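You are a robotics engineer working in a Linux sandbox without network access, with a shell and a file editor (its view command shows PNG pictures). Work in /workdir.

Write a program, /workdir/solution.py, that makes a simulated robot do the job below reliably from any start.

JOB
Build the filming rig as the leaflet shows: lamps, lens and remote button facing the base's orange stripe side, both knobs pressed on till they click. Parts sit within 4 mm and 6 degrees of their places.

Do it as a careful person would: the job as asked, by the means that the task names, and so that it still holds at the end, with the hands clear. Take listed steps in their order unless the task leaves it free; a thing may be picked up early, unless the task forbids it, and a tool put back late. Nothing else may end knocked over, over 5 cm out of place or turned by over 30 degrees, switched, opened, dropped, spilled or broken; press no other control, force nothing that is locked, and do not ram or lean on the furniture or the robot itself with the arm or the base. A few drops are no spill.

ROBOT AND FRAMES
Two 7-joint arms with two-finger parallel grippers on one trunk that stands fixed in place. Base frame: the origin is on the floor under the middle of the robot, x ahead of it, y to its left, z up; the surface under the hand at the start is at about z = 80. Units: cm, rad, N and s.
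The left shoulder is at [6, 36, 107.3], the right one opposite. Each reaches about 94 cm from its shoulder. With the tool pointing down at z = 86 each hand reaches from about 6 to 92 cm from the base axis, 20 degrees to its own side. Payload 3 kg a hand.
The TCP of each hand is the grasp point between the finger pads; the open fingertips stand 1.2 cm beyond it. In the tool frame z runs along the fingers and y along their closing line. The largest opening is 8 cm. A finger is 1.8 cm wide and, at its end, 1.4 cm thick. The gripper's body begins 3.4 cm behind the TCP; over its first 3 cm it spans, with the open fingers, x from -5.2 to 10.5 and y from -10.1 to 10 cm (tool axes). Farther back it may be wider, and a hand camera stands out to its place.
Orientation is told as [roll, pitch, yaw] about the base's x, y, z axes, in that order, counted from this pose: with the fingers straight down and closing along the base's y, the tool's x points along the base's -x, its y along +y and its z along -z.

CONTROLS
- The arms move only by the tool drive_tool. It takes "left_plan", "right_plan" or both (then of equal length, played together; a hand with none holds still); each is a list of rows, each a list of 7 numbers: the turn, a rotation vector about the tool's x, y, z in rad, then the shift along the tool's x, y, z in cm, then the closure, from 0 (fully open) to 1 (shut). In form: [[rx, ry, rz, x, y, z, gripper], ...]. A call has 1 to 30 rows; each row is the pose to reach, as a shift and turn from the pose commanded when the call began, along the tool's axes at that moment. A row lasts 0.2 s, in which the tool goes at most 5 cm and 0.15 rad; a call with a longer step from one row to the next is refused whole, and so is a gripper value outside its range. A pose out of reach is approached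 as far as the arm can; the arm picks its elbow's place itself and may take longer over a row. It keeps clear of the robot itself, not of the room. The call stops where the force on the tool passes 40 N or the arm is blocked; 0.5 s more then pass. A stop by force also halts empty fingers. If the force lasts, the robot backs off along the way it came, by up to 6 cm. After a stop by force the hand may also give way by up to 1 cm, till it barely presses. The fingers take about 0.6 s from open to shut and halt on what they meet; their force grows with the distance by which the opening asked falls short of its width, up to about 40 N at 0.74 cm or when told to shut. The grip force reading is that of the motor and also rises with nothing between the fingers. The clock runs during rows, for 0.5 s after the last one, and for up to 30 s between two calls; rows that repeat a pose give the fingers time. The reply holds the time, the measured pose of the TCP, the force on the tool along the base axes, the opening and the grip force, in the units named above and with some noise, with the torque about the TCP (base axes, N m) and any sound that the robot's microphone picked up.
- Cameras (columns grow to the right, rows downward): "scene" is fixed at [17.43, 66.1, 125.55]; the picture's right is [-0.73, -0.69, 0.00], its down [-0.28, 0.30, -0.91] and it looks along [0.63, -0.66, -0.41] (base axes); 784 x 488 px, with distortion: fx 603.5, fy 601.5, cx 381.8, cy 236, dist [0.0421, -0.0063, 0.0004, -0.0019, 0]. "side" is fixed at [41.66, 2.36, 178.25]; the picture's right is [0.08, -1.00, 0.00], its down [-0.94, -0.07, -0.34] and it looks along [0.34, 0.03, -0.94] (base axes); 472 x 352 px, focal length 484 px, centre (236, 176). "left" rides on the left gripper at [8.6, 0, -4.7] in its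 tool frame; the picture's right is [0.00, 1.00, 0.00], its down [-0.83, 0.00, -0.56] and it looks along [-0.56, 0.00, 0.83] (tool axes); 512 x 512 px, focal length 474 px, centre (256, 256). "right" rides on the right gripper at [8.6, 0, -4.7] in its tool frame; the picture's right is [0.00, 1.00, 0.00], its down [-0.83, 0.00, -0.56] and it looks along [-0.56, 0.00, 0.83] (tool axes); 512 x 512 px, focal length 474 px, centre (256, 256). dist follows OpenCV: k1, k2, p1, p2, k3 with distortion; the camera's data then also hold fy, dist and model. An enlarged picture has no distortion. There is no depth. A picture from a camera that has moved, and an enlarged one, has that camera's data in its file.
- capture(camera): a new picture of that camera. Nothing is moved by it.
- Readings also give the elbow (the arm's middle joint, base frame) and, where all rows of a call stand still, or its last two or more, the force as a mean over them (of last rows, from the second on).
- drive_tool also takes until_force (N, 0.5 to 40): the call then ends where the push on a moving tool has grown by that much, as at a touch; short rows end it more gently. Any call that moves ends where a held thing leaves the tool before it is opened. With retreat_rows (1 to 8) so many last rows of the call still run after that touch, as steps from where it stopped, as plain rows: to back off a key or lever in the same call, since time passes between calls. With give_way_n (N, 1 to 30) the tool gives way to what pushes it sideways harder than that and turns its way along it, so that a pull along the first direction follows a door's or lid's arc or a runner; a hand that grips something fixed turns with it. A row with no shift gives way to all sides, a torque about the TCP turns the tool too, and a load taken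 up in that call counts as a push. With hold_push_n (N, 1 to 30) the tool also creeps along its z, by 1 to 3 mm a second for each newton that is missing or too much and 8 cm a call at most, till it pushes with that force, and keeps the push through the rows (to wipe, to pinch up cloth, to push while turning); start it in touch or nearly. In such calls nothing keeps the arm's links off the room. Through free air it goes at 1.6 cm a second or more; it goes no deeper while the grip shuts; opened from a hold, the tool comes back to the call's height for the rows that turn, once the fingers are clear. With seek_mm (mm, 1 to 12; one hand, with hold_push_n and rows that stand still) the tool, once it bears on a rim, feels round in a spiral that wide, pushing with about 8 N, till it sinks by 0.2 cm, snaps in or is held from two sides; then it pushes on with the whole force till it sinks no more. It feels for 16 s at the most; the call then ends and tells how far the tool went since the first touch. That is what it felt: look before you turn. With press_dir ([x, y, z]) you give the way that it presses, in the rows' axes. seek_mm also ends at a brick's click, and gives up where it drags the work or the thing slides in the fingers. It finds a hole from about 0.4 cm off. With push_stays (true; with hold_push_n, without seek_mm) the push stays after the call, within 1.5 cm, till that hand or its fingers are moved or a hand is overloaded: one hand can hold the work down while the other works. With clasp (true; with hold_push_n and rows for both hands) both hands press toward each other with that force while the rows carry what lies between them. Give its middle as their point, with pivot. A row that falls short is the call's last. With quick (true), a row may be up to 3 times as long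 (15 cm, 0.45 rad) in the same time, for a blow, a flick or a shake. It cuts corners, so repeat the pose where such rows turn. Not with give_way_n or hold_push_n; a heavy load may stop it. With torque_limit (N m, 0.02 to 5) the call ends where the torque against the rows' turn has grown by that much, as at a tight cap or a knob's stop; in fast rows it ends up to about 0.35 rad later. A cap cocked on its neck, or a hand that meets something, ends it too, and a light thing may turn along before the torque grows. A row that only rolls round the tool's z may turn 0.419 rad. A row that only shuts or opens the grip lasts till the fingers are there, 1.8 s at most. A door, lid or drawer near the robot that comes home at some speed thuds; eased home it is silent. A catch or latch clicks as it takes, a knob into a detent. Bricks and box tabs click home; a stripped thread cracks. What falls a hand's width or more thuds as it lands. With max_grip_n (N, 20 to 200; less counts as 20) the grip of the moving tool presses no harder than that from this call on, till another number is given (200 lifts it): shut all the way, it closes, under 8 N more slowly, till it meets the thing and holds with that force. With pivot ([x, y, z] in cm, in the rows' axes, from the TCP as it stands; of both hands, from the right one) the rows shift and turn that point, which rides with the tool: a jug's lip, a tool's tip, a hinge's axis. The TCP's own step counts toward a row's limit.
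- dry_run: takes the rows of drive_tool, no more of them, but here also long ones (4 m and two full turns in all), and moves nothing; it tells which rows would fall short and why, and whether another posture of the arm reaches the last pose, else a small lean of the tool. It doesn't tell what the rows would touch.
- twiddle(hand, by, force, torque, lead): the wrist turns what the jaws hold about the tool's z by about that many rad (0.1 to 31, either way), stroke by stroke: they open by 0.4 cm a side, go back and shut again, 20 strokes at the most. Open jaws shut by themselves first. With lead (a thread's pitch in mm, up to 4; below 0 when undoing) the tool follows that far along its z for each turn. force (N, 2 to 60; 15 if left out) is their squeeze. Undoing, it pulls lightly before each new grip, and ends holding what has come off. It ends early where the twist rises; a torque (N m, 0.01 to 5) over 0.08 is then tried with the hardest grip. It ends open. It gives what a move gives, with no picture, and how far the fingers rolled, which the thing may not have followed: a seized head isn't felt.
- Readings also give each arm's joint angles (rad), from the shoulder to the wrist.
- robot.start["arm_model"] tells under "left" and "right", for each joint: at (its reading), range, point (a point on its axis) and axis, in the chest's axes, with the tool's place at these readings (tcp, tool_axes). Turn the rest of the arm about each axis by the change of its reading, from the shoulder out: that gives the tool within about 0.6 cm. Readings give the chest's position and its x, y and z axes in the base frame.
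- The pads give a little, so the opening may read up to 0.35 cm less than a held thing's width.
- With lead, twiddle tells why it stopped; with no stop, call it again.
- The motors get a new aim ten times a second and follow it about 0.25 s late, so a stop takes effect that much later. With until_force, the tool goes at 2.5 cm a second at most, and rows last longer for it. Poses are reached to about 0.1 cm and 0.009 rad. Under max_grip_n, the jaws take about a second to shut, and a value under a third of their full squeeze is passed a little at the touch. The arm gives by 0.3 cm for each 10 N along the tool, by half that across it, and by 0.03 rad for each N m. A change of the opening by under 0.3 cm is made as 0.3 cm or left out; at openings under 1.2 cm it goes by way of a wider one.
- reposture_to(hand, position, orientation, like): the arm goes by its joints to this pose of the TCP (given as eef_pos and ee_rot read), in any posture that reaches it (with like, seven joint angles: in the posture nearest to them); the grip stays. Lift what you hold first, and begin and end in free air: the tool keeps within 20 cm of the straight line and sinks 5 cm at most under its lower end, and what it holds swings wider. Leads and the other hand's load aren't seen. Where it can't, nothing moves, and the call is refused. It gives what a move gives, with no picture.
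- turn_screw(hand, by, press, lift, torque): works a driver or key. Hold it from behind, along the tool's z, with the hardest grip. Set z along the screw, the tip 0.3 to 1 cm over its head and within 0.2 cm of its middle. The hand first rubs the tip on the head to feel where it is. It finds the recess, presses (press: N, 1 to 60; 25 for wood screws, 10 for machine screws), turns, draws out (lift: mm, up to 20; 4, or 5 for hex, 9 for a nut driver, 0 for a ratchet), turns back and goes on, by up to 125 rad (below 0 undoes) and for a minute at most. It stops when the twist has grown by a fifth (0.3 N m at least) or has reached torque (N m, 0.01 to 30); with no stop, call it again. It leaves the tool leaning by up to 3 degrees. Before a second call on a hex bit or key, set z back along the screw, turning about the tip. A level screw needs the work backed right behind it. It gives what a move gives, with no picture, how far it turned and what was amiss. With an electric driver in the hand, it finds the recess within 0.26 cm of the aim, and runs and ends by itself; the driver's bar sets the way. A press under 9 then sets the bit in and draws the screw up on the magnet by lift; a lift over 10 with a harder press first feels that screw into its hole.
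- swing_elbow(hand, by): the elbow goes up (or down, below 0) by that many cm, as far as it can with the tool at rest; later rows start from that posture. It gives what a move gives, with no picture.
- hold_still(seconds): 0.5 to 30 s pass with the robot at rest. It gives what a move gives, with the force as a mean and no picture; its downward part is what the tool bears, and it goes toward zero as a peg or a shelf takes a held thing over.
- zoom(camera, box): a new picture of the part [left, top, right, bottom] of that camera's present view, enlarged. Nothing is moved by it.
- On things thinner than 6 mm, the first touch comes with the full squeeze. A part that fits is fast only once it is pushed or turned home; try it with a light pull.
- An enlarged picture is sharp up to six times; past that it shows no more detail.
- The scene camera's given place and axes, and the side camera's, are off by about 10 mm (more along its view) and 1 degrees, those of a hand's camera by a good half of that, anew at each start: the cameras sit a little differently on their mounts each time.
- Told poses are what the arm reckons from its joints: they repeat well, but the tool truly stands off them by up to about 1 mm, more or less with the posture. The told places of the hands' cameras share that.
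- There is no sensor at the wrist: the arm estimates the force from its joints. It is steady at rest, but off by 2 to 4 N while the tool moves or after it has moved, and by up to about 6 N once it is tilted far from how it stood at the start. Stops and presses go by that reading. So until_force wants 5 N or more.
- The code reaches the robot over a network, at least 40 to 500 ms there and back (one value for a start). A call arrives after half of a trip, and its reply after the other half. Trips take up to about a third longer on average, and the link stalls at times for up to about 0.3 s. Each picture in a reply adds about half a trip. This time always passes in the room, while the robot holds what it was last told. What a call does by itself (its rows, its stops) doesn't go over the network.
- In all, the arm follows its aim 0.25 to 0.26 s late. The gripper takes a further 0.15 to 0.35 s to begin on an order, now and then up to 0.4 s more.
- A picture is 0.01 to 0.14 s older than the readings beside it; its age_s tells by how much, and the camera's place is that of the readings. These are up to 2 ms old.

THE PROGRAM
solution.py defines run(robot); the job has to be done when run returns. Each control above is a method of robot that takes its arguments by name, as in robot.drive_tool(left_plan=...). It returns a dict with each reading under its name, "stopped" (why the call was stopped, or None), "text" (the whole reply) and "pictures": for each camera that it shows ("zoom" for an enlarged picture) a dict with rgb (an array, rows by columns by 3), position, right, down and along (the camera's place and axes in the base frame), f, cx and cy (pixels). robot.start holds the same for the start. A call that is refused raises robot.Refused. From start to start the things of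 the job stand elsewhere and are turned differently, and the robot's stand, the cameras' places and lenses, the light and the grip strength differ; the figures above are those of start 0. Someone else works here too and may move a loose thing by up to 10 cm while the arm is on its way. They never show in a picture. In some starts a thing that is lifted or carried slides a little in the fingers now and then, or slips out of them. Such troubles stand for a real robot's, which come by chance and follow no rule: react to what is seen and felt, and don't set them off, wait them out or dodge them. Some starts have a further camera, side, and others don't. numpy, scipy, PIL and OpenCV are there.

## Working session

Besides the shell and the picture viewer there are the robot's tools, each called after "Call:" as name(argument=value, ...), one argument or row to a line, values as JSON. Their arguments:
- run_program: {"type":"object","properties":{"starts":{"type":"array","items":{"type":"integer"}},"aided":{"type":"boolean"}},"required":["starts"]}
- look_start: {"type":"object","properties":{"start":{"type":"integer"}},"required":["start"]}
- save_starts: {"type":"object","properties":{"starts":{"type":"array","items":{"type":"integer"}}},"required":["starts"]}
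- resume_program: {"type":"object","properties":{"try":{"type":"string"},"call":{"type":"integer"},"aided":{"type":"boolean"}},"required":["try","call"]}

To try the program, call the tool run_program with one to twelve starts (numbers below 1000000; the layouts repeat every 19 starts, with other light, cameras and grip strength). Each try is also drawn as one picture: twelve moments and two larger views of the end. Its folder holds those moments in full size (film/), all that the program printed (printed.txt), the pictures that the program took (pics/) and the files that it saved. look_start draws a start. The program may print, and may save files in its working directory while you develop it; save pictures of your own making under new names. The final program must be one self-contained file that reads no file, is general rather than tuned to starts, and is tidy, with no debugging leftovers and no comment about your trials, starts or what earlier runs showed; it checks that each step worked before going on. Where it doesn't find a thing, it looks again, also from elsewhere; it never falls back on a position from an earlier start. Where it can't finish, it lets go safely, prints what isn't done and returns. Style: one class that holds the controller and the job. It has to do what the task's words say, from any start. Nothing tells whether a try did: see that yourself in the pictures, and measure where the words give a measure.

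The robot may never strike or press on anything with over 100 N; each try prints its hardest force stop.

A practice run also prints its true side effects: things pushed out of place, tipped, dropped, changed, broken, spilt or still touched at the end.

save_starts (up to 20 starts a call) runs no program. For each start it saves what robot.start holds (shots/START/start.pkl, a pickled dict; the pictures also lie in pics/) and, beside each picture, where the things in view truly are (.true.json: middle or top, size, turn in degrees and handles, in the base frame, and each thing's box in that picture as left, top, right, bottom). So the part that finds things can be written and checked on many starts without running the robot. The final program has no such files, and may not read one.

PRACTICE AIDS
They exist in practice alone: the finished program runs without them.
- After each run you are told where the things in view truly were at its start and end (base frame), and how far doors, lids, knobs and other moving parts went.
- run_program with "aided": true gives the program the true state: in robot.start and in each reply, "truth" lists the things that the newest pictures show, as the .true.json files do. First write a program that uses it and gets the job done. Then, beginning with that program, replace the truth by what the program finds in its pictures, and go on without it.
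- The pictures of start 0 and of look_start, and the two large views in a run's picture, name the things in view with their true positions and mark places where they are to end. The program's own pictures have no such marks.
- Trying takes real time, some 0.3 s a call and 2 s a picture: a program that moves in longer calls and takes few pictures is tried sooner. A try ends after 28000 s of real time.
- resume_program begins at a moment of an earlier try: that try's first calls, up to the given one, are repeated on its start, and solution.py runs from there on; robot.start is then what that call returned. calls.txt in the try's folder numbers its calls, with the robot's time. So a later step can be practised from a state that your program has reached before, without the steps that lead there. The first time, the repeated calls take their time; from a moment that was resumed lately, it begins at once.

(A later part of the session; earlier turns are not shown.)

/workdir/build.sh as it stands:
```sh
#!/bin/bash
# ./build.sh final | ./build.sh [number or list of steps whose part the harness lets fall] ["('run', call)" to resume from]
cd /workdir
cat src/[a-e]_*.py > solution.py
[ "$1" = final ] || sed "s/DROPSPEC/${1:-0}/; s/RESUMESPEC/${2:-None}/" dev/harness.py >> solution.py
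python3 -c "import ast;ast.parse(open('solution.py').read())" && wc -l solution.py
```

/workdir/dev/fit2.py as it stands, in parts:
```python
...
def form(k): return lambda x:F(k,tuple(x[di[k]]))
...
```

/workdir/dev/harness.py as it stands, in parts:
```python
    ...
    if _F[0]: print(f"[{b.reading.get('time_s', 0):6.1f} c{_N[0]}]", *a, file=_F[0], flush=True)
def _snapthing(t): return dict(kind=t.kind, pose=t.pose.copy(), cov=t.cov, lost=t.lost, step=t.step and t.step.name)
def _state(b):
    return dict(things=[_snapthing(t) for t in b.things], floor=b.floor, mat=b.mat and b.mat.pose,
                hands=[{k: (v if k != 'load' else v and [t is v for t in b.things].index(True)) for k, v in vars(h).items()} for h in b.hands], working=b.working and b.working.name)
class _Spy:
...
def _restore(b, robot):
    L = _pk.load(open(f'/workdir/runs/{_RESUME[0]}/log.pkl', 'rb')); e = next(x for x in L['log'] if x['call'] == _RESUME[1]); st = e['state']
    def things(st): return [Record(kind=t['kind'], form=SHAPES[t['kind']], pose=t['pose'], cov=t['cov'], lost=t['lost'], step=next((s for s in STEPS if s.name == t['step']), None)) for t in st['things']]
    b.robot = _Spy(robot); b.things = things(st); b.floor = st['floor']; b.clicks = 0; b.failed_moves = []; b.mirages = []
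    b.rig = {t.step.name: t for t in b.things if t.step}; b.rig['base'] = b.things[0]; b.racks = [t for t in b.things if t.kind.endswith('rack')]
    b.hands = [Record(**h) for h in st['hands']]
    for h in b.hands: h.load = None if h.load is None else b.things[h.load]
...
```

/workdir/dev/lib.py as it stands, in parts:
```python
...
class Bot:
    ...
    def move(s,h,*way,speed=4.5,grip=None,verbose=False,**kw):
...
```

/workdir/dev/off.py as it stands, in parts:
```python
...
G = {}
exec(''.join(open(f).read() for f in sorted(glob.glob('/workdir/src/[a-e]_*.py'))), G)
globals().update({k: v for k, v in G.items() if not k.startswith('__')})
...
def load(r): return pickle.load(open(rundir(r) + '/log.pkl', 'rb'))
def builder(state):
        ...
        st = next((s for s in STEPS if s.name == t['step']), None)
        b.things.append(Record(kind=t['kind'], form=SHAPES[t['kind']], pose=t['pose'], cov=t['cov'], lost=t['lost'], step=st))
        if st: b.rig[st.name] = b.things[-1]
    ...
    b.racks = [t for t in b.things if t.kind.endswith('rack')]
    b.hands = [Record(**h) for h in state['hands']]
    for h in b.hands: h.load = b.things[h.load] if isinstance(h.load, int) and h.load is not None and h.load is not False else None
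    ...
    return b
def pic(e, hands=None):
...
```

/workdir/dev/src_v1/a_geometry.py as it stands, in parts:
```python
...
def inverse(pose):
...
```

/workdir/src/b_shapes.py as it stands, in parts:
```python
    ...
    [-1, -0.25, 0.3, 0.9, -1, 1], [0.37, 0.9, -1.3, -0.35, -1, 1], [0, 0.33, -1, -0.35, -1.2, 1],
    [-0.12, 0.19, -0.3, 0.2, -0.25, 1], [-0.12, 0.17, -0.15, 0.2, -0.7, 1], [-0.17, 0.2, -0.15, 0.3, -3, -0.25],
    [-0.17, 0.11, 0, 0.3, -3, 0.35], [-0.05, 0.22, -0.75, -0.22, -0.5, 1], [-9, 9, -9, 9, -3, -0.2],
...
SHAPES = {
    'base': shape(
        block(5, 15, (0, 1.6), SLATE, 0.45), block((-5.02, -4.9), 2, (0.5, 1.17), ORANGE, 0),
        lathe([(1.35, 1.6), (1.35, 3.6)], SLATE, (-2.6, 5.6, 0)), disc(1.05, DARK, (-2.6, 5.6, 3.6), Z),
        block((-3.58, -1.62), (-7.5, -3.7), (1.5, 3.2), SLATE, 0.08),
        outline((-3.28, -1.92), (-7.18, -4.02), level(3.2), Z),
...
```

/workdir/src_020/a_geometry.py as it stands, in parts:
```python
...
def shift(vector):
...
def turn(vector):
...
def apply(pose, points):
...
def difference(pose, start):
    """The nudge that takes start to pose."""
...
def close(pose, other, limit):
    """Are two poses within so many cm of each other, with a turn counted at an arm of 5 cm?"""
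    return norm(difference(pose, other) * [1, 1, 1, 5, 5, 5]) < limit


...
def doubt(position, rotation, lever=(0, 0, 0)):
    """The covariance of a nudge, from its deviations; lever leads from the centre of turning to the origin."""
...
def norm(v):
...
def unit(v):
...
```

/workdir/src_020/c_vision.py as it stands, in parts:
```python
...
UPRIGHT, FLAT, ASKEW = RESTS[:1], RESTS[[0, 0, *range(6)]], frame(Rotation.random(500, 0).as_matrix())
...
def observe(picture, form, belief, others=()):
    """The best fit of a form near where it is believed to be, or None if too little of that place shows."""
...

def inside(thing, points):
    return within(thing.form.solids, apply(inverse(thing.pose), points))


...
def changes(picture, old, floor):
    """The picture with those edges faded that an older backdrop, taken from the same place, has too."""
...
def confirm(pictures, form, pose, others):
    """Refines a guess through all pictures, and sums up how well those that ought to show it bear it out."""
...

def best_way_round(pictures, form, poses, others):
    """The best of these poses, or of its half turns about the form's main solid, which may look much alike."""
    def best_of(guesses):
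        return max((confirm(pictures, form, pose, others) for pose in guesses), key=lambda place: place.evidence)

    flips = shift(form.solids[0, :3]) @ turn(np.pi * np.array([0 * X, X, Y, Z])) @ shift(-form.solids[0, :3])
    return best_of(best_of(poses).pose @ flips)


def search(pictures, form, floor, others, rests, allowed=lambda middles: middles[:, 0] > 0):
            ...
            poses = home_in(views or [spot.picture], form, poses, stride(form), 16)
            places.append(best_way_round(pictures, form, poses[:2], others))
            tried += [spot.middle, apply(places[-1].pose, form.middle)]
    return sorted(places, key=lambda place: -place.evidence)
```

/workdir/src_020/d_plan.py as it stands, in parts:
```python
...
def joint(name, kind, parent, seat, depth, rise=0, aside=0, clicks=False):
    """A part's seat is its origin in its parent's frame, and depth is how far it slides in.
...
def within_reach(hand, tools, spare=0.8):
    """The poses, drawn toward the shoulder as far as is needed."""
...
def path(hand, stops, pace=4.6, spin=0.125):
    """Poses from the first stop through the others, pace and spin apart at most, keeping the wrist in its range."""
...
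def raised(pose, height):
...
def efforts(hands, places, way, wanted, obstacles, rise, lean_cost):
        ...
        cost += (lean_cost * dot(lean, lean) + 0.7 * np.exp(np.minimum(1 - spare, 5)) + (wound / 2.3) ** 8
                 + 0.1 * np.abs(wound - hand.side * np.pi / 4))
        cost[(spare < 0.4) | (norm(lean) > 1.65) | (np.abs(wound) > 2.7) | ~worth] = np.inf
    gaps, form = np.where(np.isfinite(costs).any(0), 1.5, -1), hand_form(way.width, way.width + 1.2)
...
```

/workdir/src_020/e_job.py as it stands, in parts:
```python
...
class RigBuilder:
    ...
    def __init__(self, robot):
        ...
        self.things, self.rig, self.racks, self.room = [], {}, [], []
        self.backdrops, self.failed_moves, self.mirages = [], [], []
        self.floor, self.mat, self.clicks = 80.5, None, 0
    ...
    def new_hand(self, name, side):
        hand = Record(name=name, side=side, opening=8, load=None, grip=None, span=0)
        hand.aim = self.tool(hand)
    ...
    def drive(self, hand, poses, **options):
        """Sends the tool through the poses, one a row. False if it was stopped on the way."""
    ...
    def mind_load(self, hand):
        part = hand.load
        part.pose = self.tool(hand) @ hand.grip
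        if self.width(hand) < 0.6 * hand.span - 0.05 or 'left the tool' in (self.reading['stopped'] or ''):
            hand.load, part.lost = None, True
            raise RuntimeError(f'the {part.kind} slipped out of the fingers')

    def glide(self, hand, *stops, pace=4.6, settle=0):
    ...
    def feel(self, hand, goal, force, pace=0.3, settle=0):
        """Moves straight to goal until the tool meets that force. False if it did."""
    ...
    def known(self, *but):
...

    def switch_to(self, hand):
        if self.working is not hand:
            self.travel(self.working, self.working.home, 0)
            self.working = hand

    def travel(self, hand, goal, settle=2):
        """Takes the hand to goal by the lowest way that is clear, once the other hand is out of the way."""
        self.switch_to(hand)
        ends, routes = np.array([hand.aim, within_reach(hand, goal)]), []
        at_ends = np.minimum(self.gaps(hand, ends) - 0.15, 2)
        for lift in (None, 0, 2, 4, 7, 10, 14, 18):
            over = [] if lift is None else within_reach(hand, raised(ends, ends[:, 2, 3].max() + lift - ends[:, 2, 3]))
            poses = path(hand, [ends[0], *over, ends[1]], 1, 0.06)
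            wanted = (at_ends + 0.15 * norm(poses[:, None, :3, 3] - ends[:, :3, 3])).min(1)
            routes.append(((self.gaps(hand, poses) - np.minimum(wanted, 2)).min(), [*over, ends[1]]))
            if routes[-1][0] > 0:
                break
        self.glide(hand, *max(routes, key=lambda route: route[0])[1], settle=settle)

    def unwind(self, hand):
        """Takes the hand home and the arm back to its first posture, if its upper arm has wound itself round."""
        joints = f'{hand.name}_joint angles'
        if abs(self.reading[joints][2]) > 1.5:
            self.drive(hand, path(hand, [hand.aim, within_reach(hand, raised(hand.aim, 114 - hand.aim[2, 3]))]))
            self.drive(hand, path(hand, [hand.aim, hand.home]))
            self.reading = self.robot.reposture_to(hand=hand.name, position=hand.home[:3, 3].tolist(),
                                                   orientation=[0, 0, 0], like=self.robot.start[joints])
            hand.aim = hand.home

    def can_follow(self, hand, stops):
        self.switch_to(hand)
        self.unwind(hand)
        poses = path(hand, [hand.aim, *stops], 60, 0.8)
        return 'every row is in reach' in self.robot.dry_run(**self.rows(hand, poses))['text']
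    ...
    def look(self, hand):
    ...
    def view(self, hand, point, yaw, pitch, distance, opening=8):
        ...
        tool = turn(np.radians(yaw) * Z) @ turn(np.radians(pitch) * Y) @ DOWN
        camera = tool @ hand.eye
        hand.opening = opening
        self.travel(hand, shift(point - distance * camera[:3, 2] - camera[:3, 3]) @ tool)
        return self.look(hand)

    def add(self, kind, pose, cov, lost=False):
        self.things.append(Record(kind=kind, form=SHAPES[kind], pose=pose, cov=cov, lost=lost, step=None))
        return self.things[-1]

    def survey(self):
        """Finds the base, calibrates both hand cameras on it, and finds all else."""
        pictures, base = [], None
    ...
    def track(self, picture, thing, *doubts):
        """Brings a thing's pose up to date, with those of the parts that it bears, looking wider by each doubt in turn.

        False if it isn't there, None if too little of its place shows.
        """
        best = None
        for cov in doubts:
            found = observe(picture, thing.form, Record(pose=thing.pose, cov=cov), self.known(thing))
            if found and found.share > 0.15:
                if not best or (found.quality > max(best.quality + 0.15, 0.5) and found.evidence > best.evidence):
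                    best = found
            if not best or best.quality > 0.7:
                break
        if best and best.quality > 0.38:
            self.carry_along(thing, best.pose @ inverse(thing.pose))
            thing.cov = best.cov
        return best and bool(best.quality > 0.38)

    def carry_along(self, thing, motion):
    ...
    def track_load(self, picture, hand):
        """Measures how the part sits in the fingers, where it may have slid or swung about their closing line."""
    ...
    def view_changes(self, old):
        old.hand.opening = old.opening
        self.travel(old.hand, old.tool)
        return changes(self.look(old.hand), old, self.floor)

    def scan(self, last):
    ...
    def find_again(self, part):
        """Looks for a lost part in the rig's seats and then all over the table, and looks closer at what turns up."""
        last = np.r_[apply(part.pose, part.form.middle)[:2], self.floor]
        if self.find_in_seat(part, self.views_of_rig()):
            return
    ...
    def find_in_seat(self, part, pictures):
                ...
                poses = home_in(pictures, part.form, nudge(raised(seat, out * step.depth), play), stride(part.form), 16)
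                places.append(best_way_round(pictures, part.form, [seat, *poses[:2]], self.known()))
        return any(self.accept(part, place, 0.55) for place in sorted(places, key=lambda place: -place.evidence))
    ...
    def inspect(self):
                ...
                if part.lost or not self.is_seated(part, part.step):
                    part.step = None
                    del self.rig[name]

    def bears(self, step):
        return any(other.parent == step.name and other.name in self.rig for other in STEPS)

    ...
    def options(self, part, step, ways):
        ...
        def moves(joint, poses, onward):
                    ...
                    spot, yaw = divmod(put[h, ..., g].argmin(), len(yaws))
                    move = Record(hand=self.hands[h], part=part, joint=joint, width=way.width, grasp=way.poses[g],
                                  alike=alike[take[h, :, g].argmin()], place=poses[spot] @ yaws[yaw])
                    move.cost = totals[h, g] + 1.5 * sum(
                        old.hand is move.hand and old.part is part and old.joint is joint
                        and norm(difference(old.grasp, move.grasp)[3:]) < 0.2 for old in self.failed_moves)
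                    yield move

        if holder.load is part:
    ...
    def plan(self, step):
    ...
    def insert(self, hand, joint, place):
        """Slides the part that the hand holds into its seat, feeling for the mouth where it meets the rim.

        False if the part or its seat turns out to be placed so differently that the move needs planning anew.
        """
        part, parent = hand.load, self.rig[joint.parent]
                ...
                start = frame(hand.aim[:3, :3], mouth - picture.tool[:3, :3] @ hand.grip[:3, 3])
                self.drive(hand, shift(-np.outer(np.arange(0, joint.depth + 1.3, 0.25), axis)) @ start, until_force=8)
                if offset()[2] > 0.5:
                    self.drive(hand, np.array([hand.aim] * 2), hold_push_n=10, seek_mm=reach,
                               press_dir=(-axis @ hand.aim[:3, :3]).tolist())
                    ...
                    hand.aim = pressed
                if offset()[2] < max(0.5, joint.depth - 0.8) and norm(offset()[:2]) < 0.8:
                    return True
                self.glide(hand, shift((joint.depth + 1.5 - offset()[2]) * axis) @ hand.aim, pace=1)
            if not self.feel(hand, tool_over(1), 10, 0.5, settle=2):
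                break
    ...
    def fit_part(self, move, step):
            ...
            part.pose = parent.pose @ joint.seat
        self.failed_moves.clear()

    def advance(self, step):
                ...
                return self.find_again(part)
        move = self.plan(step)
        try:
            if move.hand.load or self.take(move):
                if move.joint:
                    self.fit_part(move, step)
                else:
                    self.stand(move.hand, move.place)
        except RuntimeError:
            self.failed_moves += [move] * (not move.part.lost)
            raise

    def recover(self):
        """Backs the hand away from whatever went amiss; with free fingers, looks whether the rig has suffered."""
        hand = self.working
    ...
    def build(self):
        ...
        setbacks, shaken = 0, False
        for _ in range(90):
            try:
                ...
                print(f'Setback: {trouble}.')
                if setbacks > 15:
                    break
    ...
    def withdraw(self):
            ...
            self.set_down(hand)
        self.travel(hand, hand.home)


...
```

View /tmp/a.png

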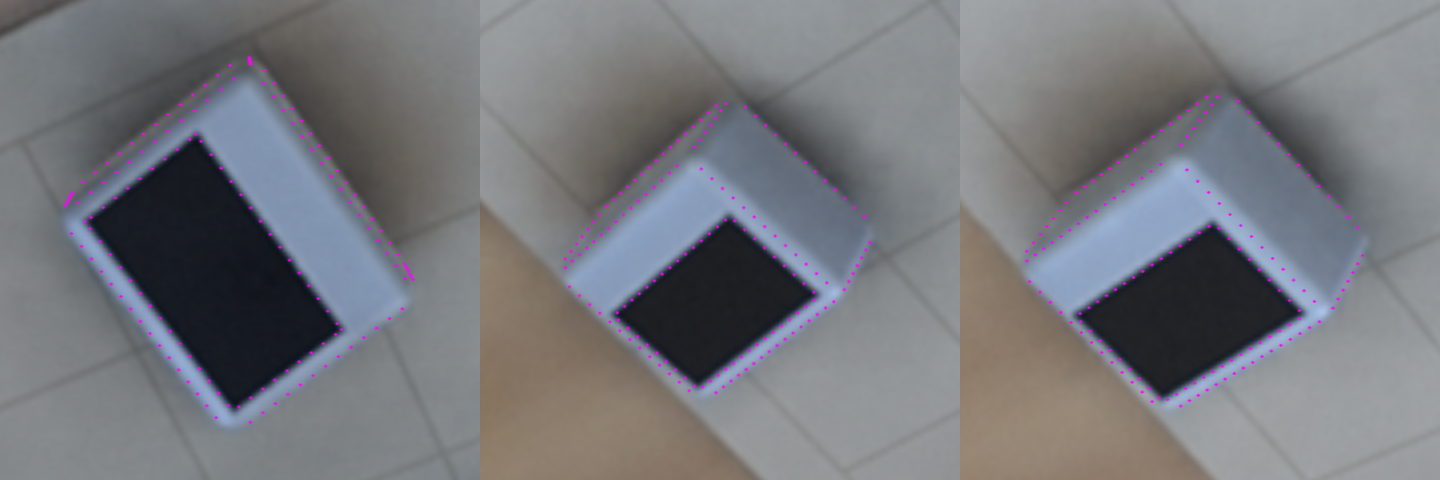

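```bash
cd /workdir; sed -n '1808,1830p' runs/020_start13/trace.txt | cut -c1-330; grep -h "stopped in\|short" runs/020_start{4,10,14}/trace.txt | grep -v "the force on" | cut -c1-330 | head -20
```

```text
[1987.5 c678]   reject lamp q0.20 e-34 [79.1 24.3 85.3] 
[1987.5 c678]   reject lamp q0.16 e-38 [65.5 18.3 84. ] 
[1987.5 c678]   reject lamp q0.20 e-41 [69.8 23.9 86.9] 
[1987.5 c678]   reject lamp q0.15 e-41 [80.7 22.4 85.1] 
[1987.5 c678]   reject lamp q0.17 e-37 [76.7 24.1 85.6] 
[1987.5 c678]   pick lamp 3 0.45 cpu 20
[1987.5 c679] drive l 8  [39.98, 45.03, 113.97] F [2.6, 0.4, -0.1] w 7.99 j [0.4, -0.8, -0.5, 2.5, -0.4, 1.4, 0.1] 
[2010.1 c680] drive r 12  [69.79, -14.97, 108.71] F [0.1, 2.7, 1.2] w 7.99 j [2.7, -0.6, -2.1, 1.5, -0.6, 1.4, -0.1] 
[2013.2 c681] picture 211
[2013.2 c682] drive r 12  [68.33, -2.24, 108.7] F [1.0, 1.1, 2.5] w 7.99 j [2.9, -1.1, -1.6, 1.2, -1.1, 1.7, 1.3]  right hand out of reach, approached as far as the arm can: row 9 (row 9: joint 1 at its end (1 is at the shoulder); short by 1.3 cm and 0.105 rad)
[2016.2 c682] EXC in find_again RuntimeError('the right hand was stopped on its way')
[2016.2 c682] EXC in advance RuntimeError('the right hand was stopped on its way')
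[2016.2 c683] drive r 9 {'until_force': 20} [68.39, -2.39, 109.22] F [1.6, 1.1, 1.0] w 7.99 j [2.9, -1.1, -1.6, 1.2, -1.1, 1.7, 1.2]  right hand out of reach, approached as far as the arm can: row 2 (row 2: joint 1 at its end (1 is at the shoulder); short by 0.5 cm and 0.0 rad)
[2017.2 c684] drive r 7  [68.31, -2.34, 109.21] F [2.2, 1.1, 1.2] w 7.99 j [2.9, -1.1, -1.6, 1.2, -1.1, 1.7, 1.3]  right hand out of reach, approached as far as the arm can: row 1 (row 1: joint 1 at its end (1 is at the shoulder); short by 3.2 cm and 0.105 rad)
[2018.0 c684] EXC in inspect RuntimeError('the right hand was stopped on its way')
[2018.0 c684] EXC in recover RuntimeError('the right hand was stopped on its way')
[2018.0 c685] drive r 9 {'until_force': 20} [68.39, -2.44, 109.67] F [1.5, 2.4, 2.0] w 7.99 j [2.9, -1.1, -1.6, 1.2, -1.1, 1.7, 1.3]  right hand out of reach, approached as far as the arm can: row 2 (row 2: joint 1 at its end (1 is at the shoulder); short by 0.5 cm and 0.0 rad)
[2019.0 c686] drive r 7  [68.34, -2.34, 109.68] F [1.5, 4.6, 2.1] w 7.99 j [2.9, -1.1, -1.6, 1.2, -1.1, 1.7, 1.3]  right hand out of reach, approached as far as the arm can: row 1 (row 1: joint 1 at its end (1 is at the shoulder); short by 3.2 cm and 0.105 rad)
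[2019.8 c686] EXC in inspect RuntimeError('the right hand was stopped on its way')
[2019.8 c686] EXC in recover RuntimeError('the right hand was stopped on its way')
[2019.8 c687] drive r 14  [39.93, -44.98, 113.97] F [-0.2, 1.5, 2.4] w 7.99 j [1.3, -1.4, -0.9, 2.4, -0.9, 1.9, 0.7] 
[   0.0 c0] to drop ['left knob', 'camera', 'orange filter', 'microphone', 'short post']
[  48.1 c26]    short post (array([68.38, 25.4 , 84.34]), array([  -3. , -179.6,    0.8]))
[ 165.7 c56]   obs short post q0.68 s0.73 d[ 0.02  0.05 -0.01] [ 0.3 -0.2  0.2] sd[0.06 0.03 0.08]
[ 165.7 c56]   obs short post q0.74 s0.70 d[ 0.14  0.   -0.17] [ 0.3 -0.7  1.1] sd[0.2  0.08 0.27]
[ 165.7 c56]   trk short post True err [ 0.12 -0.03 -0.07] tilt 0/180
[ 165.7 c56]   obs short post q0.89 s0.73 d[-0.02  0.02 -0.05] [ 0.1 -0.7  0.6] sd[0.07 0.06 0.08]
[ 165.7 c56]   trk short post True err [ 0.14 -0.   -0.12] tilt 0/180
[ 539.9 c202] PLAN short post left cost 0.9 w1.58  [0.  0.  5.9] [-0. -7.] -1 20.0 -> [-7. -0.] -90 6.8 cpu 0.6
[ 544.4 c204]   obs short post q0.85 s0.72 d[-0.11 -0.02  0.01] [0.3 1.4 2.8] sd[0.15 0.03 0.09]
[ 544.4 c204]   trk short post True err [ 0.12 -0.04 -0.11] tilt 0/1
[ 550.7 c209] DROP short post row 6
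[ 553.6 c209] EXC in insert RuntimeError('the short post slipped out of the fingers')
[ 553.6 c209] EXC in advance RuntimeError('the short post slipped out of the fingers')
[ 562.4 c214] INSPECTED open ['short post', 'left post', 'cradle'] lost ['short post']
[ 574.0 c218]   reject short post q0.11 e-26 [72.3 17.7 87.5] 
[ 574.0 c218]   reject short post q0.01 e-31 [74.2  5.  85.5] 
[ 595.1 c226]   accept short post q0.68 e80 [70.3 18.9 85.5] err [ 0.06 -0.01 -0.1 ] tilt 0/0
[ 595.1 c226]   pick short post 3 0.45 cpu 20
[ 622.8 c230]   accept short post q0.72 e158 [70.3 18.9 85.5] err [ 0.06 -0.   -0.09] tilt 0/0
[ 622.8 c230]   pick short post 5 0.42000000000000004 cpu 28
```

```bash
cd /workdir; cat > /tmp/ed.py <<'E'
def sub(f,a,b,n=1):
    s=open(f).read(); assert s.count(a)==n,(a,s.count(a)); open(f,'w').write(s.replace(a,b))
A,B,C,D,J=['/workdir/src/'+n+'.py' for n in ('a_geometry','b_shapes','c_vision','d_plan','e_job')]
E
python3 - <<'E'
exec(open('/tmp/ed.py').read())
sub(A,'''    return norm(difference(pose, other) * [1, 1, 1, 5, 5, 5]) < limit''','''    return norm(norm((pose - other) * [3.5, 3.5, 3.5, 1])) < limit''')
sub(B,"[-0.12, 0.19, -0.3, 0.2, -0.25, 1]","[-0.14, 0.19, -0.3, 0.23, -0.25, 1]")
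sub(C,'''def best_way_round(pictures, form, poses, others):
    """The best of these poses, or of its half turns about the form's main solid, which may look much alike."""
    def best_of(guesses):
        return max((confirm(pictures, form, pose, others) for pose in guesses), key=lambda place: place.evidence)

    flips = shift(form.solids[0, :3]) @ turn(np.pi * np.array([0 * X, X, Y, Z])) @ shift(-form.solids[0, :3])
    return best_of(best_of(poses).pose @ flips)
''','''def turned(form, angle):
    """Turns either way about each axis of the form's main solid; half turns may leave it looking much the same."""
    axes = np.r_[np.eye(3), -np.eye(3)][:3 if angle == np.pi else 6]
    return shift(form.solids[0, :3]) @ turn(angle * axes) @ shift(-form.solids[0, :3])


def best_of(pictures, form, poses, others, angle):
    """The best of these poses, or of the turns of that one by this angle."""
    def best(guesses):
        return max((confirm(pictures, form, pose, others) for pose in guesses), key=lambda place: place.evidence)

    pose = best(poses).pose
    return best([pose, *pose @ turned(form, angle)])
''')
sub(C,"places.append(best_way_round(pictures, form, poses[:2], others))","places.append(best_of(pictures, form, poses[:2], others, np.pi))")
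sub(C,'''    return sorted(places, key=lambda place: -place.evidence)
''','''    places.sort(key=lambda place: -place.evidence)
    if places and rests is not UPRIGHT:
        places[0] = best_of(pictures, form, [places[0].pose], others, 0.17)
    return places
''')
sub(J,"best_way_round(pictures, part.form, [seat, *poses[:2]], self.known())","best_of(pictures, part.form, [seat, *poses[:2]], self.known(), np.pi)")
sub(C,'''def inside(thing, points):''','''def better(best, found):
    """The found fit where it is clearly better than the best so far, else that one."""
    if not found or found.share < 0.15 or found.evidence < best.evidence:
        return best
    margin = 0.14 - 0.4 * np.clip(found.share - best.share, 0, 0.3)
    return found if found.quality > max(best.quality + margin, 0.5) else best


def inside(thing, points):''')
sub(J,'''        False if it isn't there, None if too little of its place shows.
        """
        best = None
        for cov in doubts:
            found = observe(picture, thing.form, Record(pose=thing.pose, cov=cov), self.known(thing))
            if found and found.share > 0.15:
                if not best or (found.quality > max(best.quality + 0.15, 0.5) and found.evidence > best.evidence):
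                    best = found
            if not best or best.quality > 0.7:
                break
        if best and best.quality > 0.38:
            self.carry_along(thing, best.pose @ inverse(thing.pose))
            thing.cov = best.cov
        return best and bool(best.quality > 0.38)
''','''        A part that has strayed may also be the other way round. False if it isn't there, None if too little shows.
        """
        def near(pose, cov):
            return observe(picture, thing.form, Record(pose=pose, cov=cov), self.known(thing))

        best = near(thing.pose, doubts[0])
        if not best or best.share < 0.15:
            return None
        for cov in doubts[1:]:
            best = better(best, near(thing.pose, cov)) if best.quality < 0.86 else best
        for pose in best.pose @ turned(thing.form, np.pi) if thing.strayed and best.quality < 0.86 else ():
            best = better(best, near(pose, doubt(0.15, 0.04)))
        if best.quality > 0.38:
            self.carry_along(thing, best.pose @ inverse(thing.pose))
            thing.cov = best.cov
        return bool(best.quality > 0.38)
''')
sub(J,"Brings a thing's pose up to date, with those of the parts that it bears, looking wider by each doubt in turn.","Brings the poses of a thing and of what it bears up to date, looking wider by each doubt in turn.")
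sub(J,'''        self.things.append(Record(kind=kind, form=SHAPES[kind], pose=pose, cov=cov, lost=lost, step=None))''',
'''        self.things.append(Record(kind=kind, form=SHAPES[kind], pose=pose, cov=cov, lost=lost, strayed=False,
                                  step=None))''')
sub(J,'''        last = np.r_[apply(part.pose, part.form.middle)[:2], self.floor]
''','''        last, part.strayed = np.r_[apply(part.pose, part.form.middle)[:2], self.floor], True
''')
sub(J,'''                    part.step = None
                    del self.rig[name]
''','''                    part.step = None
                    del self.rig[name]
                elif all(seen):
                    part.strayed = False
''')
sub(J,"self.backdrops, self.failed_moves, self.mirages = [], [], []","self.backdrops, self.mirages = [], []")
sub(J,"opening=8, load=None, grip=None, span=0)","opening=8, load=None, grip=None, span=0, failures=[])")
sub(J,'''                    move = Record(hand=self.hands[h], part=part, joint=joint, width=way.width, grasp=way.poses[g],
                                  alike=alike[take[h, :, g].argmin()], place=poses[spot] @ yaws[yaw])
                    move.cost = totals[h, g] + 1.5 * sum(
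                        old.hand is move.hand and old.part is part and old.joint is joint
                        and norm(difference(old.grasp, move.grasp)[3:]) < 0.2 for old in self.failed_moves)
                    yield move
''','''                    yield Record(hand=self.hands[h], part=part, joint=joint, width=way.width, grasp=way.poses[g],
                                 alike=alike[take[h, :, g].argmin()], place=poses[spot] @ yaws[yaw], cost=totals[h, g])
''')
sub(D,'''                 + 0.1 * np.abs(wound - hand.side * np.pi / 4))
''','''                 + 0.1 * np.abs(wound - hand.side * np.pi / 4) + 2 * sum(close(tools, p, 1.5) for p in hand.failures))
''')
sub(J,'''        self.failed_moves.clear()
''','''        for either in self.hands:
            either.failures.clear()
        if part.step and part.strayed:
            self.inspect()
''')
sub(J,'''        move = self.plan(step)
        try:
            if move.hand.load or self.take(move):
                if move.joint:
                    self.fit_part(move, step)
                else:
                    self.stand(move.hand, move.place)
        except RuntimeError:
            self.failed_moves += [move] * (not move.part.lost)
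            raise
''','''        move = self.plan(step)
        goal = move.part.pose @ move.alike @ move.grasp
        try:
            if move.hand.load or self.take(move):
                goal = move.place @ move.grasp
                if move.joint:
                    self.fit_part(move, step)
                else:
                    self.stand(move.hand, move.place)
        except RuntimeError:
            move.hand.failures += [goal] * (not move.part.lost)
            raise
''')
# travel, unwind
sub(J,'''            self.travel(self.working, self.working.home, 0)
            self.working = hand

    def travel(self, hand, goal, settle=2):
        """Takes the hand to goal by the lowest way that is clear, once the other hand is out of the way."""
        self.switch_to(hand)
        ends, routes = np.array([hand.aim, within_reach(hand, goal)]), []
        at_ends = np.minimum(self.gaps(hand, ends) - 0.15, 2)
        for lift in (None, 0, 2, 4, 7, 10, 14, 18):
            over = [] if lift is None else within_reach(hand, raised(ends, ends[:, 2, 3].max() + lift - ends[:, 2, 3]))
            poses = path(hand, [ends[0], *over, ends[1]], 1, 0.06)
            wanted = (at_ends + 0.15 * norm(poses[:, None, :3, 3] - ends[:, :3, 3])).min(1)
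            routes.append(((self.gaps(hand, poses) - np.minimum(wanted, 2)).min(), [*over, ends[1]]))
            if routes[-1][0] > 0:
                break
        self.glide(hand, *max(routes, key=lambda route: route[0])[1], settle=settle)

    def unwind(self, hand):
        """Takes the hand home and the arm back to its first posture, if its upper arm has wound itself round."""
        joints = f'{hand.name}_joint angles'
        if abs(self.reading[joints][2]) > 1.5:
            self.drive(hand, path(hand, [hand.aim, within_reach(hand, raised(hand.aim, 114 - hand.aim[2, 3]))]))
            self.drive(hand, path(hand, [hand.aim, hand.home]))
            self.reading = self.robot.reposture_to(hand=hand.name, position=hand.home[:3, 3].tolist(),
                                                   orientation=[0, 0, 0], like=self.robot.start[joints])
            hand.aim = hand.home

    def can_follow(self, hand, stops):
        self.switch_to(hand)
        self.unwind(hand)
        poses''','''            self.park(self.working)
            self.working = hand
        if abs(self.reading[f'{hand.name}_joint angles'][2]) > 1.5 and not hand.load:
            self.park(hand)

    def park(self, hand):
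        """Takes the hand home, and the arm back to its first posture if its upper arm has wound itself round."""
        joints = f'{hand.name}_joint angles'
        if not self.drive(hand, path(hand, [hand.aim, *self.route(hand, hand.home)])):
            self.drive(hand, path(hand, [hand.aim, raised(hand.aim, max(112 - hand.aim[2, 3], 0))]))
        if abs(self.reading[joints][2]) > 0.4 or not close(hand.aim, hand.home, 1):
            self.reading = self.robot.reposture_to(hand=hand.name, position=hand.home[:3, 3].tolist(),
                                                   orientation=[0, 0, 0], like=self.robot.start[joints])
            hand.aim = self.tool(hand)

    def way_out(self, hand, tool):
        """The stops, if any, that lead from this pose to one from which the way up is clear."""
        besides = within_reach(hand, shift(5 * np.array([0 * X, -X, X, Y, -Y])) @ tool, 0)
        gaps = [self.gaps(hand, path(hand, [tool, beside, raised(beside, 15)], 1)).min() for beside in besides]
        return besides[[np.argmax(gaps)] * int(gaps[0] < min(max(gaps), 0) - 0.3)]

    def route(self, hand, goal):
        """The stops of the lowest way to goal that is clear, or else of the clearest."""
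        ends, routes = np.array([hand.aim, within_reach(hand, goal)]), []
        at_ends = np.minimum(self.gaps(hand, ends) - 0.15, 2)
        leaving, coming = (self.way_out(hand, end) for end in ends)
        free = np.array([[ends[0], *leaving][-1], [*coming, ends[1]][0]])
        for lift in (None, 0, 2, 4, 7, 10, 14, 18):
            over = [] if lift is None else within_reach(hand, raised(free, free[:, 2, 3].max() + lift - free[:, 2, 3]))
            stops = [*leaving, *over, *coming, ends[1]]
            poses = path(hand, [ends[0], *stops], 1, 0.06)
            wanted = (at_ends + 0.15 * norm(poses[:, None, :3, 3] - ends[:, :3, 3])).min(1)
            routes.append(((self.gaps(hand, poses) - np.minimum(wanted, 2)).min(), stops))
            if routes[-1][0] > 0:
                break
        return max(routes, key=lambda route: route[0])[1]

    def travel(self, hand, goal):
        self.switch_to(hand)
        self.glide(hand, *self.route(hand, goal), settle=2)

    def can_follow(self, hand, stops):
        self.switch_to(hand)
        poses''')
sub(J,'''    def switch_to(self, hand):
''','''    def switch_to(self, hand):
        """Takes the other hand out of this one's way."""
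''')
sub(J,'''        camera = tool @ hand.eye
        hand.opening = opening
        self.travel(hand, shift(point - distance * camera[:3, 2] - camera[:3, 3]) @ tool)
        return self.look(hand)
''','''        camera = tool @ hand.eye
        return self.look_from(hand, shift(point - distance * camera[:3, 2] - camera[:3, 3]) @ tool, opening)

    def look_from(self, hand, tool, opening):
        """A picture from this pose of the tool, or from as near to it as the arm gets."""
        self.switch_to(hand)
        hand.opening = opening
        stops = self.route(hand, tool)
        self.drive(hand, path(hand, [hand.aim, *stops, *stops[-1:] * 2]))
        return self.look(hand)
''')
sub(J,'''        old.hand.opening = old.opening
        self.travel(old.hand, old.tool)
        return changes(self.look(old.hand), old, self.floor)
''','''        return changes(self.look_from(old.hand, old.tool, old.opening), old, self.floor)
''')
sub(J,'''        self.travel(hand, hand.home)
''','''        self.park(hand)
''')
# stand
sub(J,'''        part = hand.load
        self.travel(hand, raised(place, 3) @ inverse(hand.grip))
        if self.track_load(self.look(hand), hand) is not False:
            self.glide(hand, raised(place, 1.5) @ inverse(hand.grip), pace=2)
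        self.feel(hand, raised(place, -0.6) @ inverse(hand.grip), 6)
''','''        part, tool = hand.load, place @ inverse(hand.grip)
        self.travel(hand, raised(tool, 3))
        if self.track_load(self.look(hand), hand):
            exact = place @ inverse(hand.grip)
            tool = exact if close(exact, tool, 5) and self.gaps(hand, raised(exact, [0.5])) > 0 else tool
            self.feel(hand, raised(tool, 2), 10, 1)
        self.feel(hand, raised(tool, -0.6), 6)
''')
# insert
sub(J,'''                self.drive(hand, shift(-np.outer(np.arange(0, joint.depth + 1.3, 0.25), axis)) @ start, until_force=8)
                if offset()[2] > 0.5:
''','''                rows = shift(-np.outer(np.arange(0, joint.depth + 1.8, 0.25), axis)) @ start
                passed_by = self.drive(hand, rows, until_force=8)
                if offset()[2] > 0.5:
''')
sub(J,'''                if offset()[2] < max(0.5, joint.depth - 0.8) and norm(offset()[:2]) < 0.8:
                    return True
                self.glide(hand, shift((joint.depth + 1.5 - offset()[2]) * axis) @ hand.aim, pace=1)
''','''                if offset()[2] < max(0.5, joint.depth - 0.8) and norm(offset()[:2]) < 0.8 and not passed_by:
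                    return True
                self.glide(hand, shift((joint.depth + 1.5 - offset()[2]) * axis) @ hand.aim, pace=1)
                seat = shift(-0.5 * passed_by * unit(seat[:3, 3] * (X + Y))) @ seat
                planned = tool_over(1)
''')
sub(J,'''feeling for the mouth where it meets the rim.

        False if''','''feeling for the mouth where it meets the rim.

        Where it meets nothing at all it has passed by, and is tried nearer to the middle of what is to bear it.
        False if''')
sub(J,"for _ in range(90):","for _ in range(140):")
sub(J,"if setbacks > 15:","if setbacks > 24:")
E
grep -h "until_force': 8" runs/017*/trace.txt runs/020*/trace.txt | grep -v "stopped in" | cut -c1-160 | head -40; grep -h "until_force': 8" runs/017*/trace.txt runs/020*/trace.txt | wc -l
```

```text
[ 211.1 c103] drive l 15 {'until_force': 8} [79.35, -6.04, 91.32] F [0.5, -0.9, 4.9] w 1.56 j [0.4, 1.0, 0.3, 1.0, -0.6, 0.8, 0.8] 
[ 391.2 c199] drive l 14 {'until_force': 8} [79.23, 15.98, 95.88] F [-0.6, 0.5, 5.1] w 5.59 j [-0.1, 0.9, 0.7, 1.1, -0.6, 1.3, 0.5] 
[ 427.1 c215] drive r 15 {'until_force': 8} [82.01, -6.07, 95.79] F [0.9, -0.7, 7.0] w 3.76 j [0.4, 0.9, 0.1, 1.1, -0.2, 0.9, 0.5] 
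[ 162.9 c71] drive r 17 {'until_force': 8} [74.64, 5.63, 89.83] F [0.1, -1.3, 8.1] w 3.3 j [0.4, 1.0, 0.2, 1.0, -0.3, 1.1, 0.7] 
[ 408.8 c197] drive l 14 {'until_force': 8} [79.21, 10.99, 95.87] F [-0.4, 0.2, 7.5] w 5.59 j [-0.1, 0.9, 0.7, 1.2, -0.6, 1.1, 0.6] 
[ 439.9 c213] drive r 15 {'until_force': 8} [81.95, -10.93, 95.55] F [1.7, -1.1, 6.2] w 3.76 j [0.3, 0.9, 0.1, 1.0, -0.1, 1.1, 0.4] 
[ 478.4 c229] drive l 15 {'until_force': 8} [82.03, 10.97, 95.86] F [-0.8, -0.2, 7.5] w 3.76 j [0.1, 0.8, 0.4, 1.2, -0.5, 0.9, 0.5] 
[ 364.5 c163] drive l 14 {'until_force': 8} [69.03, -10.98, 95.96] F [-0.4, 0.6, 7.4] w 5.57 j [0.5, 0.9, 0.3, 1.1, -0.3, 1.1, 0.8] 
[ 165.7 c70] drive r 17 {'until_force': 8} [74.84, 10.67, 89.79] F [2.8, -1.0, 8.9] w 3.33 j [0.5, 1.0, 0.2, 1.0, -0.3, 0.9, 0.2] 
[ 535.5 c254] drive r 29 {'until_force': 8} [67.99, 15.12, 99.2] F [-1.2, -1.6, 6.5] w 0.22 j [0.5, 0.9, 0.3, 1.0, -0.0, 1.1, -0.9] 
[ 270.2 c113] drive r 17 {'until_force': 8} [74.61, 10.55, 89.82] F [0.6, 1.8, 7.3] w 3.31 j [0.5, 1.0, 0.2, 1.0, -0.2, 0.9, 0.2] 
[ 720.5 c292] drive l 14 {'until_force': 8} [79.24, -6.07, 95.95] F [-0.8, 0.3, 6.4] w 5.58 j [0.5, 0.9, 0.0, 1.0, -0.4, 0.9, 0.7] 
[ 746.2 c307] drive l 14 {'until_force': 8} [79.14, 15.98, 95.97] F [1.5, -0.5, 7.5] w 5.58 j [0.2, 0.8, 0.1, 1.2, -0.1, 1.2, 0.3] 
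[ 805.6 c337] drive r 15 {'until_force': 8} [82.05, -6.02, 95.89] F [0.3, 2.7, 6.4] w 3.74 j [0.6, 0.9, -0.4, 1.1, 0.3, 0.9, 0.3] 
[ 887.7 c383] drive r 29 {'until_force': 8} [77.82, -6.87, 99.27] F [-1.0, -0.9, 7.6] w 0.22 j [0.7, 0.9, -0.6, 1.1, 0.8, 1.3, -1.5] 
[1624.2 c589] drive l 29 {'until_force': 8} [77.42, -5.97, 99.28] F [-3.1, 1.2, -0.7] w 2.27 j [0.7, 0.7, -0.2, 1.4, -1.0, 0.4, -1.7] 
[1810.2 c635] drive r 29 {'until_force': 8} [78.03, -9.01, 96.24] F [-1.3, -0.1, 1.5] w 0.22 j [0.5, 1.0, -0.6, 1.3, 1.8, 1.6, 1.1] 
[1120.7 c430] drive l 14 {'until_force': 8} [74.15, -11.06, 95.83] F [-0.9, -2.1, 5.7] w 5.59 j [0.7, 1.0, -0.0, 0.9, -0.1, 1.0, 0.7] 
[ 315.9 c130] drive l 15 {'until_force': 8} [79.06, -5.15, 88.71] F [-1.9, -0.4, 4.5] w 1.56 j [0.2, 1.3, 0.7, 0.7, -0.3, 1.1, -1.1] 
[ 339.9 c145] drive l 15 {'until_force': 8} [79.1, 6.07, 91.33] F [1.3, -0.7, 5.6] w 1.56 j [0.2, 0.9, 0.3, 1.1, -0.3, 1.0, 0.5] 
[ 582.7 c240] drive r 14 {'until_force': 8} [79.23, -16.01, 95.95] F [1.6, 0.4, 7.4] w 5.59 j [-0.0, 0.8, 0.4, 1.2, -0.3, 1.2, 0.4] 
[ 844.2 c327] drive r 15 {'until_force': 8} [82.14, -16.05, 95.51] F [1.4, -0.1, 8.4] w 3.76 j [0.0, 0.9, 0.4, 1.1, -0.4, 1.1, 0.4] 
[1085.0 c419] drive r 29 {'until_force': 8} [78.07, 6.08, 98.86] F [0.9, -0.1, 7.4] w 2.36 j [0.6, 0.9, -0.1, 1.0, -0.1, 0.9, 0.6] 
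198
```

```bash
cd /workdir; python3 - <<'E'
exec(open('/tmp/ed.py').read())
sub(J,"np.arange(0, joint.depth + 1.8, 0.25)","np.arange(0, joint.depth + 1.8, 0.26)")
H='/workdir/dev/harness.py'; O='/workdir/dev/off.py'
sub(H,"lost=t.lost, step=t.step and t.step.name)","lost=t.lost, strayed=t.strayed, step=t.step and t.step.name)")
sub(H,"lost=t['lost'], step=next","lost=t['lost'], strayed=t.get('strayed', False), step=next")
sub(H,"b.hands = [Record(**h) for h in st['hands']]","b.hands = [Record(**{'failures': [], **h}) for h in st['hands']]")
sub(H," b.failed_moves = [];","")
sub(H,"(v if k != 'load' else","(list(v) if k == 'failures' else v if k != 'load' else")
sub(O,"lost=t['lost'], step=st","lost=t['lost'], strayed=t.get('strayed', False), step=st")
sub(O,"b.hands = [Record(**h) for h in state['hands']]","b.hands = [Record(**{'failures': [], **h}) for h in state['hands']]")
E
cat dev/simplan.py; ./build.sh 3
```

```text
"""plans the whole job offline for a layout, from nominal places"""
import sys; sys.path.insert(0,'/workdir/dev')
from off import *
import json
ST=load('008_start3')['end']
NAMES={'rig base':'base','lamp head':'lamp','battery pack':'battery','camera cradle':'cradle','pocket camera':'camera','stick microphone':'microphone','microphone windshield':'windshield','shutter remote':'remote','lamp knob':'knob'}
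def nominal(base):
    b=builder(ST); B=shift([*base,80.5]); b.things=[]; b.rig={}; b.floor=80.5
    def add(k,p): b.things.append(Record(kind=k,form=SHAPES[k],pose=B@shift(p),cov=doubt(.05,.005),lost=False,step=None)); return b.things[-1]
    b.rig['base']=add('base',(0,0,0)); b.racks=[add('narrow rack',(-1,20.5,0)),add('wide rack',(-2,-21.5,0))]
    for k,p in [('long post',(-10,20.5,.4)),('long post',(2,20.5,.4)),('short post',(-4,20.5,.4)),('microphone',(8,20.5,.4)),('lamp',(-10,29,0)),('lamp',(0,29,0)),('cradle',(9.5,31,0)),('knob',(-10,36,0)),('knob',(-4,36,0)),('battery',(-10.5,-30,0)),('battery',(-10.5,-36,0)),('camera',(-2,-33,0)),('windshield',(6.5,-33,0)),('remote',(-8.5,-21.5,.4)),('blue filter',(-2,-21.5,.4)),('orange filter',(4.5,-21.5,.4))]: add(k,p)
    b.mat=Record(form=SHAPES['mat'],pose=B@shift([-.8,0,0]),lost=False); b.room=[b.mat,*surroundings(b.mat.pose)]
    return b
import time
def go(b,steps=STEPS):
    for st in steps:
        for _ in range(4):
            t0=time.process_time()
            moves=b.moves_for([p for p in b.things if p.kind==st.kind and not p.step],st)
            if not moves: print('  ',st.name,'NONE'); p=[p for p in b.things if p.kind==st.kind and not p.step][0]; p.pose=b.rig[st.parent].pose@st.seat; break
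            m=moves[0]; p=m.part
            o=[(np.degrees(bearing(m.hand,t)[0][:2]).round(),round(np.degrees(bearing(m.hand,t)[1])),round(float(spare_reach(m.hand,t)),1), round(float(clearance(t[None],hand_form(m.width,m.width+1.2),b.known(p)+b.room)[0]),2)) for t in (p.pose@m.alike@m.grasp,m.place@m.grasp)]
            print(f'   {st.name:14s}',m.hand.name[0],f'{m.cost:4.1f} w{m.width}','' if m.joint is st else 'STATION '+(m.joint.name if m.joint else str(m.place[:3,3].round())),m.grasp[:3,3].round(2),*o[0],'->',*o[1],f'cpu {time.process_time()-t0:.1f}')
            p.pose=m.place
            if m.joint is st: break
        p.step=st; b.rig[st.name]=p; p.pose=b.rig[st.parent].pose@st.seat
if __name__=='__main__':
    for a in sys.argv[1:]:
        print(a); go(nominal([float(x) for x in a.split(',')]))
1778 solution.py
```

```bash
cd /workdir; export OMP_NUM_THREADS=1; (python3 dev/simplan.py 77.3,5 > /tmp/s1.txt &  python3 dev/simplan.py 67.3,-15 > /tmp/s2.txt; wait); cat /tmp/s1.txt /tmp/s2.txt | cut -c1-150; cat > /tmp/rt.py <<'E'
import sys,time; sys.path.insert(0,'/workdir/dev')
from off import *
L=load('020_start13'); b=builder(L['log'][191]['state']); h=b.hands[1]; f=[t for t in b.things if t.kind=='blue filter'][0]
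h.aim=pic(L['log'][191],L['end']['hands']).tool@shift(7*Z); h.load=f; h.grip=inverse(h.aim)@f.pose; h.aim=raised(h.aim,2.5); h.opening=0
b.reading={'right_grip_width':.22}
t=time.process_time(); r=b.route(h,pic(L['log'][192],L['end']['hands']).tool); print(time.process_time()-t,h.aim[:3,3],[x[:3,3].round(1) for x in r]); print(b.gaps(h,path(h,[h.aim,*r],1,.06)).round(1))
E
python3 /tmp/rt.py
```

```text
77.3,5
   microphone     l  1.3 w1.8  [0.  0.  5.9] [-3. -6.] -30 3.0 0.26 -> [-3. -6.] -30 9.9 2.5 cpu 0.6
   remote         r  1.2 w3  [0.  0.  4.2] [ 0. -0.] 0 14.9 1.15 -> [ 0. -0.] 0 3.4 0.3 cpu 0.3
   windshield     r  1.5 w3.4  [0.  0.  3.3] [13. -7.] 60 5.2 1.33 -> [  7. -13.] 30 2.7 0.47 cpu 0.3
   right post     l  1.9 w1.58  [0.  0.  9.3] [ -0. -24.] 0 26.0 2.5 -> [ -0. -24.] 0 3.1 2.5 cpu 1.0
   short post     l  1.2 w1.58  [0.  0.  5.9] [-0. -7.] 0 15.0 0.49 -> [-7.  0.] -90 2.2 1.0 cpu 1.0
   left post      l  0.5 w1.58  [0.  0.  9.3] [ 0. -0.] 0 6.6 2.5 -> [ 0. -0.] 0 4.7 1.65 cpu 0.5
   cradle         l  3.1 w6.2  [0. 0. 3.] [ 0. -7.] -180 2.2 1.3 -> [ 0. -7.] -180 3.5 0.52 cpu 4.5
   camera         r  3.2 w5.38  [-0.3  0.   3.4] [  0. -15.] 0 16.0 0.13 -> [  0. -15.] 0 1.4 0.88 cpu 1.6
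   right lamp     l  1.9 w5.6  [0. 0. 5.] [  0. -24.] 0 26.6 1.66 -> [  0. -24.] 0 2.9 2.01 cpu 2.3
   left lamp      l  0.5 w5.6  [0. 0. 5.] [ 0. -0.] 0 9.4 1.85 -> [ 0. -0.] 0 4.3 2.01 cpu 0.7
   right battery  r  5.7 w1.6 STATION [56. 16. 80.] [0.  0.  4.2] [ 0. -0.] 90 18.9 2.4 -> [ 0. -0.] 135 8.2 2.5 cpu 11.3
   right battery  r  3.1 w3.8  [0.7 0.  4.6] [ 11. -11.] 45 12.4 2.5 -> [  0. -15.] 0 3.4 0.15 cpu 11.3
   left battery   r  4.1 w3.8 STATION [67.  5. 80.] [0.35 0.   4.3 ] [ 0. -0.] 0 19.3 2.5 -> [ 0. -0.] 0 6.9 2.1 cpu 5.4
   left battery   l  1.7 w3.8  [0.7 0.  4.3] [ 0. -7.] 0 13.8 2.1 -> [ 0. -7.] 0 4.1 0.32 cpu 1.0
   orange filter  r  8.2 w0.3 STATION blue filter [0.  0.8 7.9] [15. -0.] 90 3.7 2.5 -> [15. -0.] 90 4.3 0.22 cpu 2.0
   orange filter  l  3.5 w2.4  [0.  0.  7.5] [ -0. -24.] 0 3.9 0.48 -> [ -0. -24.] 0 13.4 0.48 cpu 2.2
   blue filter    r  2.7 w0.3  [0.  0.8 7.9] [15. -0.] 90 10.1 2.5 -> [15. -0.] 90 4.3 0.22 cpu 1.5
   right knob     l  3.2 w1.8  [0.  0.  1.7] [  0. -24.] 0 19.9 0.36 -> [  0. -24.] 0 2.6 0.3 cpu 21.9
   left knob      l  1.4 w1.8  [0.  0.  1.7] [ 0. -0.] 0 19.0 0.55 -> [ 0. -0.] 0 3.7 0.43 cpu 2.1
67.3,-15
   microphone     l  0.6 w1.8  [0.  0.  5.9] [ 0. -0.] -30 5.0 0.92 -> [ 0. -0.] -30 6.5 2.35 cpu 0.8
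   remote         r  1.0 w3  [0.  0.  4.2] [ 0. -0.] 0 27.9 1.15 -> [ 0. -0.] 0 20.0 0.3 cpu 0.3
   windshield     r  0.6 w3.4  [0.  0.  3.3] [ 0. -0.] -30 11.8 2.15 -> [ 0. -0.] 0 16.2 0.8 cpu 0.4
   right post     r  0.5 w1.58  [0.  0.  9.3] [ 0. -0.] 90 14.6 1.7 -> [ 0. -0.] 0 16.6 2.5 cpu 1.1
   short post     l  1.4 w1.58  [0.  0.  5.9] [ -0. -15.] 0 20.2 1.12 -> [-15.   0.] -90 2.7 0.74 cpu 1.1
   left post      l  0.6 w1.58  [0.  0.  9.3] [ 0. -0.] 0 10.3 2.5 -> [ 0. -0.] 0 5.8 1.65 cpu 0.6
   cradle         l  1.7 w6.2  [0. 0. 3.] [0. 7.] 0 4.6 1.34 -> [ 0. -7.] -180 1.4 0.52 cpu 1.1
   camera         r  1.4 w5.38  [0.  0.  3.4] [ 0. -0.] 0 20.1 0.2 -> [ 0. -0.] 0 13.8 1.02 cpu 0.5
   right lamp     r  0.6 w5.6  [0. 0. 5.] [ 0. -0.] 0 9.0 1.85 -> [ 0. -0.] 0 16.0 2.01 cpu 1.4
   left lamp      l  0.6 w5.6  [0. 0. 5.] [ 0. -0.] 0 15.6 1.85 -> [ 0. -0.] 0 5.3 2.01 cpu 0.7
   right battery  r  3.9 w1.6 STATION [ 46. -15.  80.] [0.  0.  4.2] [ 0. -0.] 90 29.1 2.4 -> [ 0. -0.] 0 35.0 2.5 cpu 15.9
   right battery  r  1.2 w3.8  [0.7 0.  4.3] [ 0. -0.] 0 27.0 2.5 -> [ 0. -0.] 0 13.3 0.52 cpu 2.1
   left battery   r  1.4 w3.8  [0.7 0.  4.3] [ 0. -0.] 90 34.7 2.5 -> [ 0. -0.] 0 6.8 0.52 cpu 1.1
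   orange filter  r  2.2 w0.3  [0.  0.  7.9] [ 0. -0.] 90 14.8 2.2 -> [ 0. -0.] 90 10.0 0.13 cpu 1.7
   blue filter    r  2.2 w0.3  [0.  0.  7.9] [ 0. -0.] 90 21.3 2.2 -> [ 0. -0.] 90 16.9 0.13 cpu 1.8
   right knob     r  1.4 w1.8  [0.  0.  1.7] [ 0. -0.] 60 3.9 0.55 -> [ 0. -0.] 0 15.4 0.43 cpu 5.4
   left knob      l  1.4 w1.8  [0.  0.  1.7] [ 0. -0.] -30 21.3 0.55 -> [ 0. -0.] 0 4.8 0.43 cpu 2.9
0.7473177689999999 [77.465 -8.83  89.935] [array([72.5, -8.8, 89.9]), array([ 72.5,  -8.8, 107.2]), array([ 78.8,  -8.8, 107.2]), array([ 78.8,  -8.8, 107.2])]
[-0.3  0.5  0.7  1.   1.2  1.7  1.8  1.9  2.   2.   2.1  2.2  2.2  2.4  2.5  2.5  2.5  2.5  2.5  2.5  2.5  2.5  2.5  2.5  2.5  2.5  2.5  2.5  2.5  2.5  2.5  2.5]
```

```bash
cd /workdir; ./build.sh 4
```

```text
1778 solution.py
```

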